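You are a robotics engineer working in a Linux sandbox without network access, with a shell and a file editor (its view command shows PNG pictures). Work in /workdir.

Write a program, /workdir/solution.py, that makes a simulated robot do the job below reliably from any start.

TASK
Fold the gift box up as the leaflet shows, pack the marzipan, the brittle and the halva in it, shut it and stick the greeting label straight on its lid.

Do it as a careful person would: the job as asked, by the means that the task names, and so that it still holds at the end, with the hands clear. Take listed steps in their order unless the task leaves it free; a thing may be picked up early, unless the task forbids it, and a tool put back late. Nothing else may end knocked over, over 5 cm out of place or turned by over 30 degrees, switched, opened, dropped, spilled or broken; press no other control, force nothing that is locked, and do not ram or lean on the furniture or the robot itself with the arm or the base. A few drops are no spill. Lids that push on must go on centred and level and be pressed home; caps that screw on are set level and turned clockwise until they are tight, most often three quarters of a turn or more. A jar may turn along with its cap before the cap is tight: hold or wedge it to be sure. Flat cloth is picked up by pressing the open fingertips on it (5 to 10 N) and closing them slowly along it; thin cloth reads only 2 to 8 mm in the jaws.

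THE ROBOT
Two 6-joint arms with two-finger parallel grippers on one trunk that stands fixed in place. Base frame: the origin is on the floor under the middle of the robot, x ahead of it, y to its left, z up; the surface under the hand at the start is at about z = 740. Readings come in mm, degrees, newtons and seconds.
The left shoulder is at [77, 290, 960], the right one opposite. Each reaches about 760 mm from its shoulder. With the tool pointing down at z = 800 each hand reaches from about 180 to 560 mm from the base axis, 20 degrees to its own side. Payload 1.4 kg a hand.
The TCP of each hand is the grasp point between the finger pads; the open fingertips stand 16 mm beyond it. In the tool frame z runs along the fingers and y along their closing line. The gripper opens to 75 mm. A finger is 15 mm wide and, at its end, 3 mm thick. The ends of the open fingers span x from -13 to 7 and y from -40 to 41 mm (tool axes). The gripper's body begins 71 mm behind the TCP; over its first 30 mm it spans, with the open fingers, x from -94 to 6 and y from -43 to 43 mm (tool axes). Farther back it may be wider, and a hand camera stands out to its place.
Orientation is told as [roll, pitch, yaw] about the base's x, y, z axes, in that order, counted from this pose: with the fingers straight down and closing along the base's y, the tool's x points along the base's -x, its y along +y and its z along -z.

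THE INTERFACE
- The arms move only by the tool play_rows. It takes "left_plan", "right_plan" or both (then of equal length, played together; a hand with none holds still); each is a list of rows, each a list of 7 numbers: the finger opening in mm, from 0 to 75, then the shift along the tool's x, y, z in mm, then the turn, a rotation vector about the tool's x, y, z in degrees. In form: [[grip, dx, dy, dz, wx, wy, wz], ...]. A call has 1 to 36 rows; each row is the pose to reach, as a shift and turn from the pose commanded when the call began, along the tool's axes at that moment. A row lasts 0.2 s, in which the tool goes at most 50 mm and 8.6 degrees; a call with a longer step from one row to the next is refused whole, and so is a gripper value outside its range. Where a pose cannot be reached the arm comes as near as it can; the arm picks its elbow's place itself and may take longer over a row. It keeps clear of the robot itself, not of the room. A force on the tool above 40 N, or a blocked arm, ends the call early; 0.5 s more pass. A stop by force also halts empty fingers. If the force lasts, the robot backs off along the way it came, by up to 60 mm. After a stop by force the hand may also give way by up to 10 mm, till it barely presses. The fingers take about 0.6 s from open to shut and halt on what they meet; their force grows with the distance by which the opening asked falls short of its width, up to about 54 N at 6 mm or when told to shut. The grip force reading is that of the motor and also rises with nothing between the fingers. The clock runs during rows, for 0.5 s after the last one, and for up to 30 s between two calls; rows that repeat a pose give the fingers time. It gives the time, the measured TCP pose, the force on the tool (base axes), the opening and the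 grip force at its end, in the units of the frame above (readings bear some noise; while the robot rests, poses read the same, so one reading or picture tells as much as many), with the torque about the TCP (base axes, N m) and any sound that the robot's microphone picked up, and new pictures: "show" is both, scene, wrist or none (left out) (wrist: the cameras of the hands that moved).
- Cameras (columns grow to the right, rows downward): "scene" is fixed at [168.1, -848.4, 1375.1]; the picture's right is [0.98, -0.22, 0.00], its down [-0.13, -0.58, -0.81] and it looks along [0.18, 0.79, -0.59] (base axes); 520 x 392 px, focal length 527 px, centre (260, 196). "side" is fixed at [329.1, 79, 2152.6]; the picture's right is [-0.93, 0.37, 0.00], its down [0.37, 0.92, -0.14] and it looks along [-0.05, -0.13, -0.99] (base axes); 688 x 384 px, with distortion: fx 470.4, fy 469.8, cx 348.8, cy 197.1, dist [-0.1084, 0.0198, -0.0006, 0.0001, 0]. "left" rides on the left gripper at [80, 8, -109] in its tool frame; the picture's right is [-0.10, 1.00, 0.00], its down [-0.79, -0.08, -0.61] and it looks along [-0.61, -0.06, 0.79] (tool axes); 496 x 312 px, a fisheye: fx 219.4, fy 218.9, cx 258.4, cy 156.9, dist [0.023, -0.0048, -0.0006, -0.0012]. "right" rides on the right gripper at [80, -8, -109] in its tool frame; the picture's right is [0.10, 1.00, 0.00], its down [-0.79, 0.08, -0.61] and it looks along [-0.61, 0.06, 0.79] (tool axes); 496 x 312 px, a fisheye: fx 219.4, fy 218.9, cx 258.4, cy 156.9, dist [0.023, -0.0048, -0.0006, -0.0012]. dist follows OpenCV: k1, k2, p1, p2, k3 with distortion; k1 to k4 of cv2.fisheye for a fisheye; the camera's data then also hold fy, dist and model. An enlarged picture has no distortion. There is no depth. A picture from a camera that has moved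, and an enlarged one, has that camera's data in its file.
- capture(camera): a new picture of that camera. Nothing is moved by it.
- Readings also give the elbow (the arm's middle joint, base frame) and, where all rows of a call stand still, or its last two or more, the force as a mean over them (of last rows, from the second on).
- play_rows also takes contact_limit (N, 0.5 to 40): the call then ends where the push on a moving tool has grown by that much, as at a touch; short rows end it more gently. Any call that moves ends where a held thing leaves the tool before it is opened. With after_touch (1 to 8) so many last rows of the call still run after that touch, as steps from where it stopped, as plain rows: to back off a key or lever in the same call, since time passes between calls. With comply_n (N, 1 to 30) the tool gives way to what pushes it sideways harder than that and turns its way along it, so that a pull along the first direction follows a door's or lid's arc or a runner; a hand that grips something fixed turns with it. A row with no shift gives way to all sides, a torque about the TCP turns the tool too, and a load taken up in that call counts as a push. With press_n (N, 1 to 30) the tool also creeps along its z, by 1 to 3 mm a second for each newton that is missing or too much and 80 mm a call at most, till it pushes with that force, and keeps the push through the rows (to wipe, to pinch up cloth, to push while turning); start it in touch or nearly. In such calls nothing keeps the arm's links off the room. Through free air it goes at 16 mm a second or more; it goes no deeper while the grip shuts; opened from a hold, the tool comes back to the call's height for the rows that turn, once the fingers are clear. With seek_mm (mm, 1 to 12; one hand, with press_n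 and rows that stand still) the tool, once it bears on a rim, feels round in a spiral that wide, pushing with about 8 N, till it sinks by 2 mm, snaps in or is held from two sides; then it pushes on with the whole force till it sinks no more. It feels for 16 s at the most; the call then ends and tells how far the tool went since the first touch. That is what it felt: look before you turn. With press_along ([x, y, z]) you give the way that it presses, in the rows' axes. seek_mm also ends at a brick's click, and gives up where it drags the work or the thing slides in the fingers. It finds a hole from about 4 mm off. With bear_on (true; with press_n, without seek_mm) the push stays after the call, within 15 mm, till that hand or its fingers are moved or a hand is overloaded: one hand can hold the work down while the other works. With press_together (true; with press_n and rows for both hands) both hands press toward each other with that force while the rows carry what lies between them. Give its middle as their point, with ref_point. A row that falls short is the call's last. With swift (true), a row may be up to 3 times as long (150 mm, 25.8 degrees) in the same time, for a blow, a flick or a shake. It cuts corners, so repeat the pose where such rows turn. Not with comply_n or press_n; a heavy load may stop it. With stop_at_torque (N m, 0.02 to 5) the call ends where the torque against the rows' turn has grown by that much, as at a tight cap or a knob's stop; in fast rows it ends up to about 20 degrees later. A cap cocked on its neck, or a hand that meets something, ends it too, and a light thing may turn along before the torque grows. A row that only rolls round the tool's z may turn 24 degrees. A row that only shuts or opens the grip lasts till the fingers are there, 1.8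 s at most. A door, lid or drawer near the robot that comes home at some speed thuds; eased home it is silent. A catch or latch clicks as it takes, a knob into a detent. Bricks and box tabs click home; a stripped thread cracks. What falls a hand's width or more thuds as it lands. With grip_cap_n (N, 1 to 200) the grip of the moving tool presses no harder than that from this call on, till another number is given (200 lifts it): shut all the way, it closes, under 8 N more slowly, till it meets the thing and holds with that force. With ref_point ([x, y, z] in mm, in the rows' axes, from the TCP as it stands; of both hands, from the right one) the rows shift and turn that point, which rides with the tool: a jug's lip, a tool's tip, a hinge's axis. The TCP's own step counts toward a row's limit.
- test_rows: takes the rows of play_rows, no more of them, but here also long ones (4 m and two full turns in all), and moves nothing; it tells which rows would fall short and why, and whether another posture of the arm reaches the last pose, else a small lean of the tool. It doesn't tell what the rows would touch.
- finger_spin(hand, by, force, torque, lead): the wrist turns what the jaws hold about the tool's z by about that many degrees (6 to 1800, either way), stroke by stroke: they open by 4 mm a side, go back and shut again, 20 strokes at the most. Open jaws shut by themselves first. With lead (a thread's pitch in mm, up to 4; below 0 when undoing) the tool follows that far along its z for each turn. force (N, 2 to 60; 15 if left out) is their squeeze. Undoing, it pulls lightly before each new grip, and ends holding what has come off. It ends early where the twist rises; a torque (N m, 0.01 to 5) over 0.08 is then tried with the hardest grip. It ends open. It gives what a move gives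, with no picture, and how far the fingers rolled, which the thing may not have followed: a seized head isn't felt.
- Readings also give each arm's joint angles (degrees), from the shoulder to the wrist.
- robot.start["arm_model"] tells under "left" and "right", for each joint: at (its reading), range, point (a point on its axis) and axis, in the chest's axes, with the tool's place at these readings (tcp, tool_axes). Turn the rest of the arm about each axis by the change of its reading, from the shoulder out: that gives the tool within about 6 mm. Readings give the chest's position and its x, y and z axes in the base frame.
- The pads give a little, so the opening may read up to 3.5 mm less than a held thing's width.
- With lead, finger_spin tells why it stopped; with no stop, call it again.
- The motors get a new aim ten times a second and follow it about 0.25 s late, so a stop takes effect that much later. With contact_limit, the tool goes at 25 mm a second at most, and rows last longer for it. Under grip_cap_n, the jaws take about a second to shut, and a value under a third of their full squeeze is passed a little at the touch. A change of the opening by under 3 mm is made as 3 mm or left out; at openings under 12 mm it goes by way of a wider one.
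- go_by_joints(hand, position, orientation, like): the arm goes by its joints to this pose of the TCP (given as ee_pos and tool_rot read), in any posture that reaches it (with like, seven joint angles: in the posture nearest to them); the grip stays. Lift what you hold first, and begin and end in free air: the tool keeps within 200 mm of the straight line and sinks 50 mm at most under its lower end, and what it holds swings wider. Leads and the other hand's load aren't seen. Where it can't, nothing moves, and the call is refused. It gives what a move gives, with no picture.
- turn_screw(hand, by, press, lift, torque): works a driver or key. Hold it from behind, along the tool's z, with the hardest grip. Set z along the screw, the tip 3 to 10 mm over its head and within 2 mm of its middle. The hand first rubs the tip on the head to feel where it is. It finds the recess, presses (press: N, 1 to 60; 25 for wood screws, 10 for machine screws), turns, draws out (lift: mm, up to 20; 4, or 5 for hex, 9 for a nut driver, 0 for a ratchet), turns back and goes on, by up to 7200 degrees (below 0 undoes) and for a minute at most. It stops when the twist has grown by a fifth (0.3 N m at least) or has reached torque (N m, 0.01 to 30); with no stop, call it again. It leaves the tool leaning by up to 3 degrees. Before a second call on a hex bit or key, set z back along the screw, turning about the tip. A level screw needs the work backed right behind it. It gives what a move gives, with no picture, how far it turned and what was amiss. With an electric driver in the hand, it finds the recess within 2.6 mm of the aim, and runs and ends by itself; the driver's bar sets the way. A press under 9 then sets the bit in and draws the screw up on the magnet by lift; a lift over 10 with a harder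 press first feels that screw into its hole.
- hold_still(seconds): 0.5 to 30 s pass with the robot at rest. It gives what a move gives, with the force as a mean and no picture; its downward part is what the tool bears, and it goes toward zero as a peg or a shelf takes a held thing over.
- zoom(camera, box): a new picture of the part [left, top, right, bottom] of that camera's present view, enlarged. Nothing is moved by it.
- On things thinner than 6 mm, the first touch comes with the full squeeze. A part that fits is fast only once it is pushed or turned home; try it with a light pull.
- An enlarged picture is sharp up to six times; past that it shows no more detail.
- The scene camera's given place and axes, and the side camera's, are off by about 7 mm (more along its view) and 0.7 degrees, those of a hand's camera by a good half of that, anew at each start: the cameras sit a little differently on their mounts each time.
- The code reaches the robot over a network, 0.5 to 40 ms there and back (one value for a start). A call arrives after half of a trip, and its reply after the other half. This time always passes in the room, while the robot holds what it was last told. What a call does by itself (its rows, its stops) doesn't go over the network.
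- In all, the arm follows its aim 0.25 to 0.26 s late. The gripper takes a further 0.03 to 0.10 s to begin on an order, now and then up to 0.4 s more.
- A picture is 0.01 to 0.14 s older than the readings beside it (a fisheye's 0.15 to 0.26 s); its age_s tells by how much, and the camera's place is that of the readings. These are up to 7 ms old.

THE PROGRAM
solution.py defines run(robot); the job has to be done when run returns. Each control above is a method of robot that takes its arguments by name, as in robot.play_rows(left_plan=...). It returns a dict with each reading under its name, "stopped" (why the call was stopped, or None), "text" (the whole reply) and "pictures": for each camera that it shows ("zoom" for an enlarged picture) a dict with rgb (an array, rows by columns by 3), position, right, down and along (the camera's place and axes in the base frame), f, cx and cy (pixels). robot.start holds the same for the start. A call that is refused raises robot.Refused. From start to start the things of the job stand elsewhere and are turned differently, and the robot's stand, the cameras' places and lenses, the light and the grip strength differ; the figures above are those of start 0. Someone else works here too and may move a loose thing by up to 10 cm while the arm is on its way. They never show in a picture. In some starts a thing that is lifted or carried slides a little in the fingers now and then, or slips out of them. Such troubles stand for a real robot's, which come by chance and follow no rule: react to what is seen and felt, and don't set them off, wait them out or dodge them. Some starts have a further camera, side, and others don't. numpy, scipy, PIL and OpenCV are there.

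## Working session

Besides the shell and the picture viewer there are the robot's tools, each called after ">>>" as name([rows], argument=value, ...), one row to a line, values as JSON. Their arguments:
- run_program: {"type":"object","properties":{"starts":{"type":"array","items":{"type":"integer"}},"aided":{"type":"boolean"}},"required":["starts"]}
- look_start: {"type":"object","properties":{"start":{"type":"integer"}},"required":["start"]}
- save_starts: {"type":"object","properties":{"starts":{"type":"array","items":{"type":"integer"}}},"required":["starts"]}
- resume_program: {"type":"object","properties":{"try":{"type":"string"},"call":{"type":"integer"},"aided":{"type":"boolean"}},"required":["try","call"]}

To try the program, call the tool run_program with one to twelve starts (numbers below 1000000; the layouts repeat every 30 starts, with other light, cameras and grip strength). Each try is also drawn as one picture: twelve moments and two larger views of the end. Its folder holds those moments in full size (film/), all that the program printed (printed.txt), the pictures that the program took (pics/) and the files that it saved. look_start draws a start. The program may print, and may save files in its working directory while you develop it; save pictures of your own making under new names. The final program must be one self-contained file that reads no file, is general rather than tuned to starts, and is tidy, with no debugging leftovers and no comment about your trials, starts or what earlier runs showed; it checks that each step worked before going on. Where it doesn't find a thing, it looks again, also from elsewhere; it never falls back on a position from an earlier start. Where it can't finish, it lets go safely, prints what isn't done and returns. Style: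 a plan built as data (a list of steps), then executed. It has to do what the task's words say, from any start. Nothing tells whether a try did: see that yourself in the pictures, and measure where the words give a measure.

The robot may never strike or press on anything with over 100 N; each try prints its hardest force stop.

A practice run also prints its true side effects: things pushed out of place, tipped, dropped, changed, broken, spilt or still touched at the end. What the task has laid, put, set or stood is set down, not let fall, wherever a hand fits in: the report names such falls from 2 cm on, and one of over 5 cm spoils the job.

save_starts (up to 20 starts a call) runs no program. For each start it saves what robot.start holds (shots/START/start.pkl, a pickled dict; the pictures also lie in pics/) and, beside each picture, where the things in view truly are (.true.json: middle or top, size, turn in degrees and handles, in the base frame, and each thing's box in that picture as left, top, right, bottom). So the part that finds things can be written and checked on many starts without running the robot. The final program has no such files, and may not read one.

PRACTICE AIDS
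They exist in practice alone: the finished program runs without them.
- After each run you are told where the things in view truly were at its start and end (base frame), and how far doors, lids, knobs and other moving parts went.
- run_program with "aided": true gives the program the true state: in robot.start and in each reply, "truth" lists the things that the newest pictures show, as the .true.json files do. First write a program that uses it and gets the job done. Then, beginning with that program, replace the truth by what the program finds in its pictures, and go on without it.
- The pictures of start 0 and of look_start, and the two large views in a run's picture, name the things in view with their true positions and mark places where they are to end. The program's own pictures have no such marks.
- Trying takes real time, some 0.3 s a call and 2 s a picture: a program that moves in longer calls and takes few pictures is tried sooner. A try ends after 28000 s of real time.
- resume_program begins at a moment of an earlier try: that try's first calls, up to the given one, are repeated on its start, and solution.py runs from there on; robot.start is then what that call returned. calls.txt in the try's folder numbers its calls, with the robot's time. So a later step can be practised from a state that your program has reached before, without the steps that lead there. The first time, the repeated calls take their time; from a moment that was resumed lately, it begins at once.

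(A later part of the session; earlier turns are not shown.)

```bash
cd /workdir; cat dev/core.py dev/nav.py dev/place.py dev/fold.py
```

```text
S=dict(left=1,right=-1); LR=dict(left='L',right='R'); OTHER=dict(left='right',right='left')
OPEN=75; TABLE=740.; CARD_Z=741.5
CREASE=.0138
class Trouble(Exception):
    """A step did not go as planned."""
def sincos(a): return np.sin(np.radians(a)),np.cos(np.radians(a))
def axes(z,x):
    z=np.array(z,float)/np.linalg.norm(z); x=np.array(x,float); x=x-z*(x@z); x/=np.linalg.norm(x)
    return np.stack([x,np.cross(z,x),z],1)
def hand(h,lean,pitch=0,yaw=0):
    """Tool axes: leaning outward, pitched (below 0 the fingers point ahead), and turned so that the camera goes outward."""
    return Rx(-S[h]*lean)@Ry(pitch)@Rz(-S[h]*yaw)@R0
def up(T,z): return planar(0,0,0,z)@T
def back_off(T,d): return T@planar(0,0,0,-d)
def yaw_of(T): return np.degrees(np.arctan2(T[1,0],T[0,0]))
def finger_points(gap):
    z=np.linspace(15,-50,27); edge=np.interp(-z,[-15,-6,15,30,40,43],[-4,-14,-35,-55,-75,-94]); thick=np.interp(-z,[-15,0,12,30,50],[3,5.3,7.6,15,24])
    P=np.vstack([np.c_[edge,0*z+3,z],np.c_[0*z+6,thick,z]])+[0,gap/2,0]
    return np.vstack([P,P*[1,-1,1]])
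def touch(F,panel,R,spot,side=-1,gap=0):
    """The tool's pose with its tip at a spot of a panel and the fingers just touching the outer (-1) or inner (1) face."""
    T=at([*spot,0],F[:3,:3].T@R); P=tf(T,finger_points(gap))
    T[2,3]+=side*(HALF_T-(P[outside(panel,P)<.5,2]*side).min())
    return F@T
class Core:
    def __init__(s,robot):
        s.robot=robot; s.bot=Bot(robot); s.arm=s.bot.arm; s.B=planar(350,-30,0,CARD_Z); s.ang={n:0. for n in NAMES}
        s.frame={}; s.packed={}; s.holding=set(); s.error=(8,3.5)
    def move(s,**k): return s.bot.move(**k)
    def view(s,camera):
        p=s.robot.capture(camera=camera)['pictures'][camera]; hands=[(a.pose(),a.gap,h==camera) for h,a in s.arm.items()]
        if camera not in H: return View(p,camT(p),hands,None,(8,.8))
        a=s.arm[camera]; return View(p,a.camera(p),hands,tf(a.pose(),TIP),s.error)
    def look(s,*hs,scan={},moved=None,must=True):
        """Finds the box afresh with these hands' cameras; scan: hinges that have been worked, with the range they may be in."""
        views=[s.view(h) for h in hs]; moved=moved or ((3,3,1) if s.holding else (10,10,3))
        spread={n:2. for n in NAMES if s.ang[n]>5}; spread.update({n:12. for n in scan})
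        def fit(B,reaches):
            f=Fit(views,B,s.ang).refine(spread,moved,reaches)
            for n,(low,high) in scan.items(): f.scan(n,low,high)
            return f.refine({**spread,**{n:5. for n in scan}},(3,3,1),(6,4,2.5)) if scan else f
        f=fit(s.B,(14,8,5,3,2.5))
        if f.share<.8 and must:
            f=max([f]+[fit(B,(20,12,8,5,3,2.5)) for B in search(views,s.B,s.ang,24 if s.holding else 120,10 if s.holding else 35,3)],key=Fit.score)
        s.seen(hs,f)
        if not f.sound():
            if must: raise Trouble('the box is not to be made out')
            return f
        s.frame={h:E@inv(s.B)@f.B for h,E in s.frame.items()}|{h:E@f.B for h,E in zip(hs,f.shifts)}; s.B,s.ang=f.B,f.ang
        return f
    def seen(s,hs,f): pass
    def home_pose(s,h): return s.B@at([-25,S[h]*160,185],hand(h,15,0,75))
    def home(s,*hs,grip=OPEN): s.move(mm=35,deg=7,hold=2,**{h:(s.home_pose(h),grip) for h in hs})
    def park(s,h): s.move(mm=35,deg=7,**{h:s.B@at([-25,S[h]*235,190],hand(h,15,0,60))})
    def survey(s,**scan):
        free=[h for h in H if h not in s.holding]; s.home(*free)
        return s.look(*free,scan=scan)
    def aim(s,grip=0,**poses):
        """Goes to these poses (box frame, the last near the work) and measures there how the box lies for each hand."""
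        s.move(mm=35,deg=7,hold=2,**{h:[(s.frame[h]@T,grip) for T in Ts] for h,Ts in poses.items()})
        s.look(*poses,must=False)
    def hold(s,h,spot,R,force=11,gap=0):
        """Pins the card to the table with the fingertips."""
        T=at([*spot,HALF_T],R)
        if h in s.holding: s.holding.remove(h); s.move(mm=25,**{h:[s.arm[h].goal]})
        else: s.move(mm=35,deg=7,**{h:(s.frame[h]@up(T,110),gap)})
        s.aim(gap,**{h:[up(T,30)]}); T=s.frame[h]@T
        s.move(mm=8,hold=1,**{h:[(up(T,10),gap),(T,gap),(T,gap,[0,0,-force])]}); s.holding.add(h)
    def let_go(s,h):
        if h in s.holding:
            T=s.arm[h].goal; s.holding.remove(h); gap=s.arm[h].grip or 30*(s.arm[h].gap>1)
            s.move(mm=25,kw=dict(grip_cap_n=200),**{h:[T,(T,gap),(T,gap),back_off(T,15),up(back_off(T,70),50)]})
    def stroke(s,h,panel,keys,spot,side=-1,push=1.,gap=0):
        """Waypoints (box frame) that swing a panel through keys of (angle, lean, pitch, yaw), with the force its crease takes."""
        keys=np.c_[keys,np.broadcast_to(spot,(len(keys),2))]; p=PANELS[panel]; way=[]; width=np.ptp(p['poly']@p['axis'][:2])
        for t in np.linspace(0,len(keys)-1,int(np.abs(np.diff(keys[:,0])).sum()/9)+2):
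            a,*turn,x,y=[np.interp(t,range(len(keys)),k) for k in keys.T]; F=frames({**s.ang,panel:a})[panel]
            radius=np.linalg.norm(np.cross([x,y,0]-p['piv'],p['axis'])); bend=max(0,min(a-s.ang[panel],max(.45*a,15))) if side<0 else -15
            way.append((touch(F,panel,hand(h,*turn),(x,y),side,gap),gap,F[:3,2]*push*CREASE*width*bend/radius))
        return way
    def follow(s,ways,**k):
        return s.move(**{'mm':10,**k},**{h:[(s.frame[h]@w[0],w[1],s.frame[h][:3,:3]@(w[2] if len(w)>2 else np.zeros(3))) for w in way] for h,way in ways.items()})
    def expect(s,ok,otherwise):
        if not ok: raise Trouble(otherwise)
    def gripping(s,what,*hs): s.expect(min(s.arm[h].gap for h in hs)>.8,what+' is not in the jaws')
    def wait(s,seconds): s.bot.take(s.robot.hold_still(seconds=seconds))
    # ---- finding the blank and calibrating the arms on it
    def find_blank(s):
        views=[s.view(c) for c in s.robot.start['pictures']]
        fits=[Fit(views,B,s.ang).refine({},(15,15,5),(24,16,10,6,4,2.5)) for B in search(views,planar(350,-30,0,CARD_Z),s.ang,220,45,2)]
        f=max(fits,key=Fit.score)
        if not f.sound(): raise Trouble('the blank is not to be made out')
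        s.B=f.B; s.frame={h:s.B for h in H}
    def calibrate(s):
        """Looks at the flat blank from several postures and fits each arm's joint offsets and camera mount."""
        x,y=np.clip(s.B[0,3]+50,340,420),s.B[1,3]*.7; shots={h:[] for h in H}
        s.move(mm=35,deg=7,**{h:T_(a.pose()[:3,:3],np.r_[a.pose()[:2,3],max(a.pose()[2,3],950)]) for h,a in s.arm.items()})
        for dx,dy,z,*turn in ((-20,150,930,10,0,0),(20,120,870,0,-25,-20),(-30,170,860,48,5,0),(30,180,875,30,-25,25),(-40,150,885,20,-5,85),(10,165,845,20,0,10)):
            s.move(mm=35,deg=7,hold=3,**{h:(T_(hand(h,*turn),[x+dx,y+S[h]*dy,z]),OPEN) for h in H})
            for h,a in s.arm.items():
                v=s.view(h); f=Fit([v],s.B,s.ang).refine({},(.01,.01,.01),(26,18,12,8,5,3,2.5))
                if f.sound(): shots[h].append((a.q.copy(),a.bend(a.q,a.lag())-a.off,inv(a.K.fk(a.q))@camT(v.p),inv(f.shifts[0]@s.B)@v.C,np.abs(a.qc-a.q),v.p))
        if min(map(len,shots.values()))<4: raise Trouble('too few views of the blank')
        mounts={h:fit_mount([t[5] for t in shots[h]],shots[h][0][2],OPEN) for h in H}
        def misses(x):
            out=[]
            for h,own in zip(H,x[3:].reshape(2,12)):
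                out.append(np.linalg.cholesky(mounts[h][1]).T@(own[6:]-mounts[h][0]))
                for q,bend,X,C,_,_ in shots[h]:
                    model=s.arm[h].K.fk(q+bend+own[:6]); true=s.B@planar(*x[:3])@C@inv(X@delta(own[6:]))
                    out.append(np.r_[tf(true,TIP)-tf(model,TIP),logR(true[:3,:3]@model[:3,:3].T)*4])
            return np.ravel(out)*2
        own=np.r_[1/np.array([1,1.2,1.2,2,1.5,2]),np.zeros(6)]
        x,r,_=robust_fit(misses,np.r_[np.zeros(9),mounts['left'][0],np.zeros(6),mounts['right'][0]],2,3,np.r_[1/6,1/6,1,own,own])
        if np.percentile(np.abs(r),90)>14: raise Trouble('the views of the blank disagree')
        for h,own in zip(H,x[3:].reshape(2,12)):
            a=s.arm[h]; a.off,a.mount=own[:6],own[6:]; a.goal=a.pose(); a.dead=(DEAD+np.median([t[4] for t in shots[h]],0))/2
        s.B=s.B@planar(*x[:3]); s.frame={h:s.B for h in H}; s.error=(4,1.2); s.cal=(x,np.percentile(np.abs(r),90)/2)
def hand_cloud(gap):
    pairs=[(part[:,None]+part[None]).reshape(-1,3)/2 for part in hand_parts(gap)]
    wrist=[(-44+60*c,60*si,z) for si,c in zip(*sincos(np.arange(0,360,45))) for z in (-165,-220)]
    return np.unique(np.vstack(pairs+[wrist,np.linspace((0,0,-125),(70,0,-122),4)]).round(),axis=0)
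def slab(T,length,width): return tf(T,[(x,y,0) for x in np.linspace(-length/2,length/2,int(length/18)+2) for y in np.linspace(-width/2,width/2,int(width/18)+2)])
class Travel(Core):
    def obstacles(s):
        """Points on top of everything that stands on the table."""
        F=stack(s.B,s.ang); P=[carry(F,RIM[::5],RIM_PANEL[::5]),carry(F,INNER,INNER_PANEL)]
        P+=[slab(up(T,SIZE[n][2]),*SIZE[n][:2]) for n,T in s.sweets.items()]
        return np.vstack(P+[slab(s.label@planar(40,0,0),120,118),slab(s.label,85,60)])
    def room(s,poses,gap,load=()):
        """The least clearance of the hand, and of what it carries, in these poses."""
        tops=s.obstacles(); cloud=np.vstack([hand_cloud(gap),*load]); least=[]
        for T in poses:
            P=tf(T,cloud); P=P[P[:,2]<tops[:,2].max()+40]; near=tops[np.linalg.norm(tops[:,:2]-T[:2,3],axis=1)<300]
            d=P[:,None]-near; d[...,2]=np.maximum(d[...,2],0)
            trunk=np.linalg.norm(np.maximum(0,[P[:,0]-105,np.abs(P[:,1])-215,P[:,2]-885]),axis=0) if 0 else P[:0,0]
            least.append(min(np.sqrt((d*d).sum(2).min(initial=1600)),(P[:,2]-TABLE+15).min(initial=40)))
        return np.array(least)
    def posture(s,h,T):
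        a=s.arm[h]; bearing=np.degrees(np.arctan2(S[h]*T[1,3]-300,T[0,3]-60))
        return min((a.K.ik(T,[15-bearing,45,75,50,90,roll],50,3.5) for roll in (-50,50)),key=lambda t:t[1])
    def travel(s,h,goal,grip=None,load=(),mm=35):
        """Goes to a pose by the lowest way that is clear of the things on the table, turning the joints evenly."""
        a=s.arm[h]; grip=a.grip if grip is None else grip; ways=[]
        def raised(T,z): return up(T,max(0,z-tf(T,TIP)[2]))
        for z in (0,830,880,930,1010):
            for beside in ([],[s.B@at([-50,S[h]*240,95],hand(h,0,-20))]):
                stops=[a.goal]+[raised(T,z) for T in [a.goal]+beside+[goal]]+[goal]; qs=[s.posture(h,T)[0] for T in stops]
                way=[a.K.fk(q) for p,n in zip(qs,qs[1:]) for q in np.linspace(p,n,int(np.abs(n-p).max()/5)+2)[1:] if np.abs(n-p).max()>.1]
                room=s.room([a.goal]+way+[goal],max(grip,a.gap),load); ends=np.minimum(np.linalg.norm([T[:3,3]-a.goal[:3,3] for T in [a.goal]+way+[goal]],axis=1)/4+room[0],
                     np.linalg.norm([T[:3,3]-goal[:3,3] for T in [a.goal]+way+[goal]],axis=1)/4+room[-1])
                ways.append(((room-np.minimum(22,.7*ends)).min(),way))
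                if ways[-1][0]>=0: break
            if ways[-1][0]>=0: break
        margin,way=max(ways,key=lambda w:w[0])
        if margin<0: print('   tight way',h,round(margin))
        s.move(mm=mm,deg=8,hold=2,**{h:[(T,grip) for T in way[:-1]+[goal]]})
def rectangle(T,length,width): return tf(T,[(x,y,0) for x in np.linspace(-length/2,length/2,13) for y in np.linspace(-width/2,width/2,13) if length/2 in(x,-x) or width/2 in(y,-y)])
# The room that the work takes beside the box, clear of each neighbour: from x, to x, out to y (box frame).
FLAPS=dict(feeder=[(-63,63,232)],board=[(-63,63,232)])
ROOM=dict(
    walls=dict(feeder=[(-63,63,232),(-130,170,235)],board=[(-63,63,232)]),
    right=dict(feeder=[(-16,88,278)],board=[(-63,63,232)]),
    left=dict(feeder=[(-150,150,170)],board=[(-63,63,232),(-16,10,246)],sweets=[(-40,45,262)]))
class Placing(Travel):
    def clearance(s,places,room):
        near=dict(feeder=np.vstack([rectangle(s.label,85,60),rectangle(s.label@planar(40,0,0),120,118)]),board=rectangle(s.board,250,130),
                  sweets=np.vstack([rectangle(T,*SIZE[n][:2]) for n,T in s.sweets.items()]))
        least=np.full(len(places),99.); si,co=sincos(places[:,2:])
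        for name,spans in room.items():
            dx,dy=near[name][:,0]-places[:,:1],near[name][:,1]-places[:,1:2]; x,y=co*dx+si*dy,np.abs(co*dy-si*dx)
            for x0,x1,out in spans:
                a,b=np.maximum(x0-x,x-x1),y-out; least=np.minimum(least,np.where((a>0)&(b>0),np.hypot(a,b),np.maximum(a,b)).min(1))
        return least
    def best_place(s,work,low,high):
        """Where to put the box, with x between low and high, so that the work has room; None if it has that already."""
        now=np.array([*s.B[:2,3],yaw_of(s.B)])
        places=np.array([now]+[(x,y,a) for x in np.arange(low,high+1,10) for y in range(-140,101,10) for a in range(-20,21,5)])
        x,y,a=places.T; cost=3*np.maximum(0,28-s.clearance(places,ROOM[work]))+np.abs(a)*.6+np.abs(y)*.1+(x-low)*.2+np.abs(x-np.clip(x,low-8,high+8))*5
        cost[0]-=14; best=np.argmin(cost)
        return planar(*places[best],CARD_Z) if best else None
    def slide_box(s,work,low,high):
        """Takes the box by its front wall and slides it to where the next work has room."""
        place=s.best_place(work,low,high)
        if place is None: return
        print('   to',ints([*place[:2,3],yaw_of(place)]))
        h='right' if place[1,3]+s.B[1,3]<0 else 'left'
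        for g in H: s.let_go(g)
        s.survey(); s.park(OTHER[h]); wall=88
        def grip(depth): return frames({'front':wall})['front']@at([-XL+depth,S[h]*42,0],Ry(-90)@hand(h,15,0,90))
        s.aim(30,**{h:[grip(-70),grip(-20)]}); s.follow({h:[(grip(24),30),(grip(24),0)]},hold=2,kw=dict(grip_cap_n=25)); s.gripping('the front wall',h)
        s.frame={g:E@inv(s.B)@place for g,E in s.frame.items()}; s.B=place
        s.follow({h:[(grip(24),0)]},mm=12,deg=3,hold=2); s.follow({h:[(grip(24),30)]*3+[(grip(-60),30)]},mm=20,kw=dict(grip_cap_n=200)); s.survey()
def prising(length,start,squeeze,top):
    """The way of a pad that lifts a flap by its edge: distance from the hinge, height, squeeze, and press on the table."""
    edge=length*sincos(start)[1]-2; way=[(edge,0,0,4),(edge,0,squeeze,4),(edge,0,squeeze,4),(edge,0,squeeze,0)]
    for a in np.linspace(start,top,9)[1:]:
        below=max(length*sincos(start)[0],np.interp(a,(22,55),(0,15)))
        way.append((length*sincos(a)[1]-2,length*sincos(a)[0]-below,squeeze*np.interp(a,(0,45,65),(1,.7,.1)),0))
    return way
class Fold(Placing):
    def pads(s,x,way,lean=14,**k):
        """Moves both outer finger pads alike; way: (y, z, squeeze, press). Returns where the pads are in the box frame."""
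        pad={h:[1,S[h]*OPEN/2,15] for h in H}
        s.follow({h:[(at([x,S[h]*y,z+s.floor[h]],hand(h,lean),pad[h]),OPEN,[0,-S[h]*f,-fz]) for y,z,f,fz in way] for h in H},**k)
        return {h:tf(inv(s.frame[h])@s.arm[h].pose(),pad[h]) for h in H}
    def prise(s,x,root,length,top=40):
        """Lifts two opposite flaps off the table by squeezing their edges between the hands' pads."""
        edge=root+length; s.floor={h:0 for h in H}
        s.aim(OPEN,**{h:[at([x,S[h]*(edge+12),z],hand(h,14),[1,S[h]*OPEN/2,15]) for z in (90,28)] for h in H})
        p=s.pads(x,[(edge+12,12,0,0),(edge+12,-1.5,0,0),(edge+12,-1.5,0,4)],hold=1); s.floor={h:p[h][2]+1.5 for h in H}
        s.pads(x,[(edge-2,-1.5,0,4),(edge-2,-1.5,9,4)],mm=5,hold=1)
        arc=[(root+length*sincos(a)[1]-2,length*sincos(a)[0]-3,9*(1-a/70),0) for a in (6,12,20,30,top)]
        s.pads(x,[(edge-2,-1.5,9,0)]+arc,mm=5,hold=10)
        s.pads(x,[(arc[-1][0]+4,arc[-1][1]-6,0,0),(edge+12,20,0,0)],mm=12,hold=2)
    def ear_grip(s,h,wall,ear=58,slant=38,out=32,along=38,side=0):
        """The tool's pose (box frame) with a back ear between the pads, the fingers slanted in the ear's plane."""
        u,w=np.array([0,S[h],0.]),np.array([1,0,0.]); si,co=sincos(slant); name='earB'+LR[h]
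        return frames({'back':wall,name:ear})[name]@at([XW+along,S[h]*(YEAR+out),side],axes(-(co*u+si*w),si*u-co*w),[1,0,15])
    def prise_back_ears(s):
        s.survey(); s.prise(88,YEAR,56.8); s.ang.update(earBL=16,earBR=16); s.look(*H,scan=dict(earBL=(0,40),earBR=(0,40)))
    def raise_back(s):
        """Takes the back wall by both ears, stands it up and carries the blank to the working place by it."""
        arc=[(YEAR+56.8*sincos(a)[1],56.8*sincos(a)[0]-15,0,0) for a in (22,30,40,50,58)]
        s.pads(88,[(YEAR+63,4,0,0)]+arc,mm=8,hold=1)
        def first(h,wall,out=32): return s.ear_grip(h,wall,58,0,out,28)
        s.follow({h:[(first(h,0,38),14),(first(h,0),14),(first(h,0),0)] for h in H},hold=2); s.gripping('an ear',*H)
        start={h:up(s.frame[h],-2) for h in H}; way=inv(s.B)@s.place
        def carried(h,t): return start[h]@interp(np.eye(4),way,t)
        s.move(mm=10,hold=2,**{h:[(carried(h,.5*(a/48)**2)@first(h,a),0) for a in (8,16,24,32,40,48)] for h in H})
        for h in H:
            a,b=carried(h,.5)@first(h,48),carried(h,.5)@s.ear_grip(h,48)
            s.move(mm=10,hold=2,**{h:[(a,16),(b,16),(b,16),(b,0)]}); s.gripping('an ear',h)
        s.move(mm=10,hold=2,**{h:[(carried(h,.5+.5*t)@s.ear_grip(h,48+38*t),0) for t in (.2,.4,.6,.8,1)] for h in H})
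        s.B=s.place; s.frame={h:carried(h,1) for h in H}; s.ang.update(back=86,earBL=58,earBR=58)
    def crease_back(s):
        """The left hand clamps its ear flat, the right pushes the other flat; then the left folds the wall far over, so that it stays upright."""
        def flat(wall,out=33,along=40,side=0): return s.ear_grip('left',wall,0,62,out,along,side)@planar(0,0,180)
        def aside(h,y=180,z=110): return at([0,S[h]*y,z],hand(h,28,-10,-10))
        def release(h):
            s.holding={OTHER[h]}; s.ang['earB'+LR[h]]=34
            s.follow({h:[(s.ear_grip(h,86),26),(s.ear_grip(h,86),26),(s.ear_grip(h,86,out=70,along=70),26),(aside(h),OPEN)]},mm=20,deg=7,hold=3)
            s.look(h,scan={'back':(60,100),'earB'+LR[h]:(15,60)},moved=(15,15,5))
        release('left'); wall=s.ang['back']; s.ang['earBL']=2
        s.follow({'left':[(flat(wall,75,85,18),OPEN),(flat(wall,62,55,18),OPEN),(flat(wall,33,34,16),OPEN)]},mm=14,deg=7,hold=1)
        s.follow({'left':[(flat(wall,33,34,16*t),max(10,OPEN*t)) for t in (.7,.4,.1,0)]+[(flat(wall),10),(flat(wall),0)]},mm=8,hold=3); s.gripping('the ear','left')
        release('right'); way=s.stroke('right','earBR',[(s.ang['earBR']+22,8,-36,90),(-4,8,-36,90)],(XW+28,-YEAR-40),1)
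        s.follow({'right':[(up(way[0][0],70),0)]},mm=25,deg=7); s.follow({'right':[way[0][:2]]+way}); s.wait(5)
        s.follow({'right':[way[0][:2],(up(way[0][0],70),0),(at([-20,-250,160],hand('right',15,0,60)),0)]},mm=25,deg=7)
        s.follow({'left':[(flat(a),0) for a in (95,105,115,125,135,143)]},hold=1); s.wait(8)
        s.follow({'left':[(flat(a),0) for a in (130,115,100,87)]+[(flat(87),60),(flat(87,side=12),60),(flat(87,70,80,12),60),(aside('left',z=140),OPEN)]},mm=15,deg=7)
        s.holding=set(); s.ang.update(back=80,earBL=8,earBR=10); s.survey(back=(0,100),earBL=(0,60),earBR=(0,60),lid=(0,40))
    def lift_front(s):
        """Prises the front wall off the table with a finger pad, while the left hand pins the base right behind it."""
        h='right'; gap=46; s.hold('left',(19,12),hand('left',41,-6,90),14)
        def pad(r,z,f=0,fz=0,y=-48): return at([-XW-r,y,z],hand(h,0,-18,90),[1,gap/2,15]),gap,[f,.35*f,-fz]
        s.aim(gap,right=[pad(74,90,y=-110)[0],pad(74,28)[0]])
        for _ in range(3):
            s.follow({h:[pad(74,12),pad(74,-1.5),pad(74,-1.5,0,4)]},hold=1); floor=max(-3,tf(inv(s.frame[h])@s.arm[h].pose(),[1,gap/2,15])[2])
            s.follow({h:[pad(r,floor+z,f,fz) for r,z,f,fz in prising(62.4,s.ang['front'],7,68)]},mm=6,hold=12); s.peek('lifted'); print(s.state(['front']),s.bot.err(h))
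            s.follow({h:[pad(50,32),pad(76,30)]},hold=3); s.look(h,scan=dict(front=(0,60)))
            if s.ang['front']>24: return
        raise Trouble('the front wall did not lift')
    def crease_front(s):
        h='right'; way=s.stroke(h,'front',[(s.ang['front']+5,14,-28,90),(90,32,-22,75),(115,38,-18,45),(146,40,-15,20)],(-XW-46,-28))
        s.follow({h:[(up(back_off(way[0][0],8),-6)@planar(0,22,0),0)]+way+[(*way[-1][:2],way[-1][2]*1.6)]})
        s.wait(8)
        s.follow({h:[w[:2] for w in way[::-2][:4]]+[(at((-100,-40,60),hand(h,28,-18,80)),0),(at((-90,-90,120),hand(h,20,-5,80)),0)]},mm=18)
        s.let_go('left'); s.ang.update(front=80); s.survey(front=(0,100),earFR=(0,40))
        if s.ang['front']<70: raise Trouble('the front wall does not stand')
    def crease_ear(s,h,wall):
        """Swings an ear far in, stroking it downward so that its wall stays upright. A finger of the other hand keeps the wall from tipping inward."""
        ear='ear'+wall+LR[h]; sign=1 if wall=='B' else -1; keys=EAR_KEYS[wall]; spots=[(sign*(XW+z),S[h]*(YEAR+42)) for z in (26,28,22,10)]
        if h in s.holding: s.let_go(h); s.home(h)
        s.hold(OTHER[h],(sign*5,-S[h]*45),hand(OTHER[h],25,0,90),14,OPEN)
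        way=s.stroke(h,ear,[(s.ang[ear]-15,*keys[0][1:])]+keys[1:],spots); first=way[0][0]
        if wall=='B':
            s.aim(**{h:[at((10,S[h]*190,z),hand(h,45,-15)) for z in (120,75)]}); way=[(at((82,S[h]*172,54),hand(h,45,-4)),0)]+way
        else: s.aim(**{h:[back_off(first,90),back_off(first,45)]})
        s.follow({h:way}); s.wait(6)
        leave=s.stroke(h,ear,[keys[3],keys[2],(62,*keys[2][1:])],[spots[3],spots[3],spots[2]])
        s.follow({h:[w[:2] for w in leave]+[(back_off(leave[-1][0],80),0)]},mm=18)
        s.ang[ear]=80; s.survey(**{ear:(0,100)})
EAR_KEYS=dict(F=[(0,14,-18,90),(45,22,-18,70),(95,40,-10,35),(147,48,-6,20)],B=[(0,45,0,0),(45,48,-6,0),(95,48,-24,0),(149,42,-44,0)])
```

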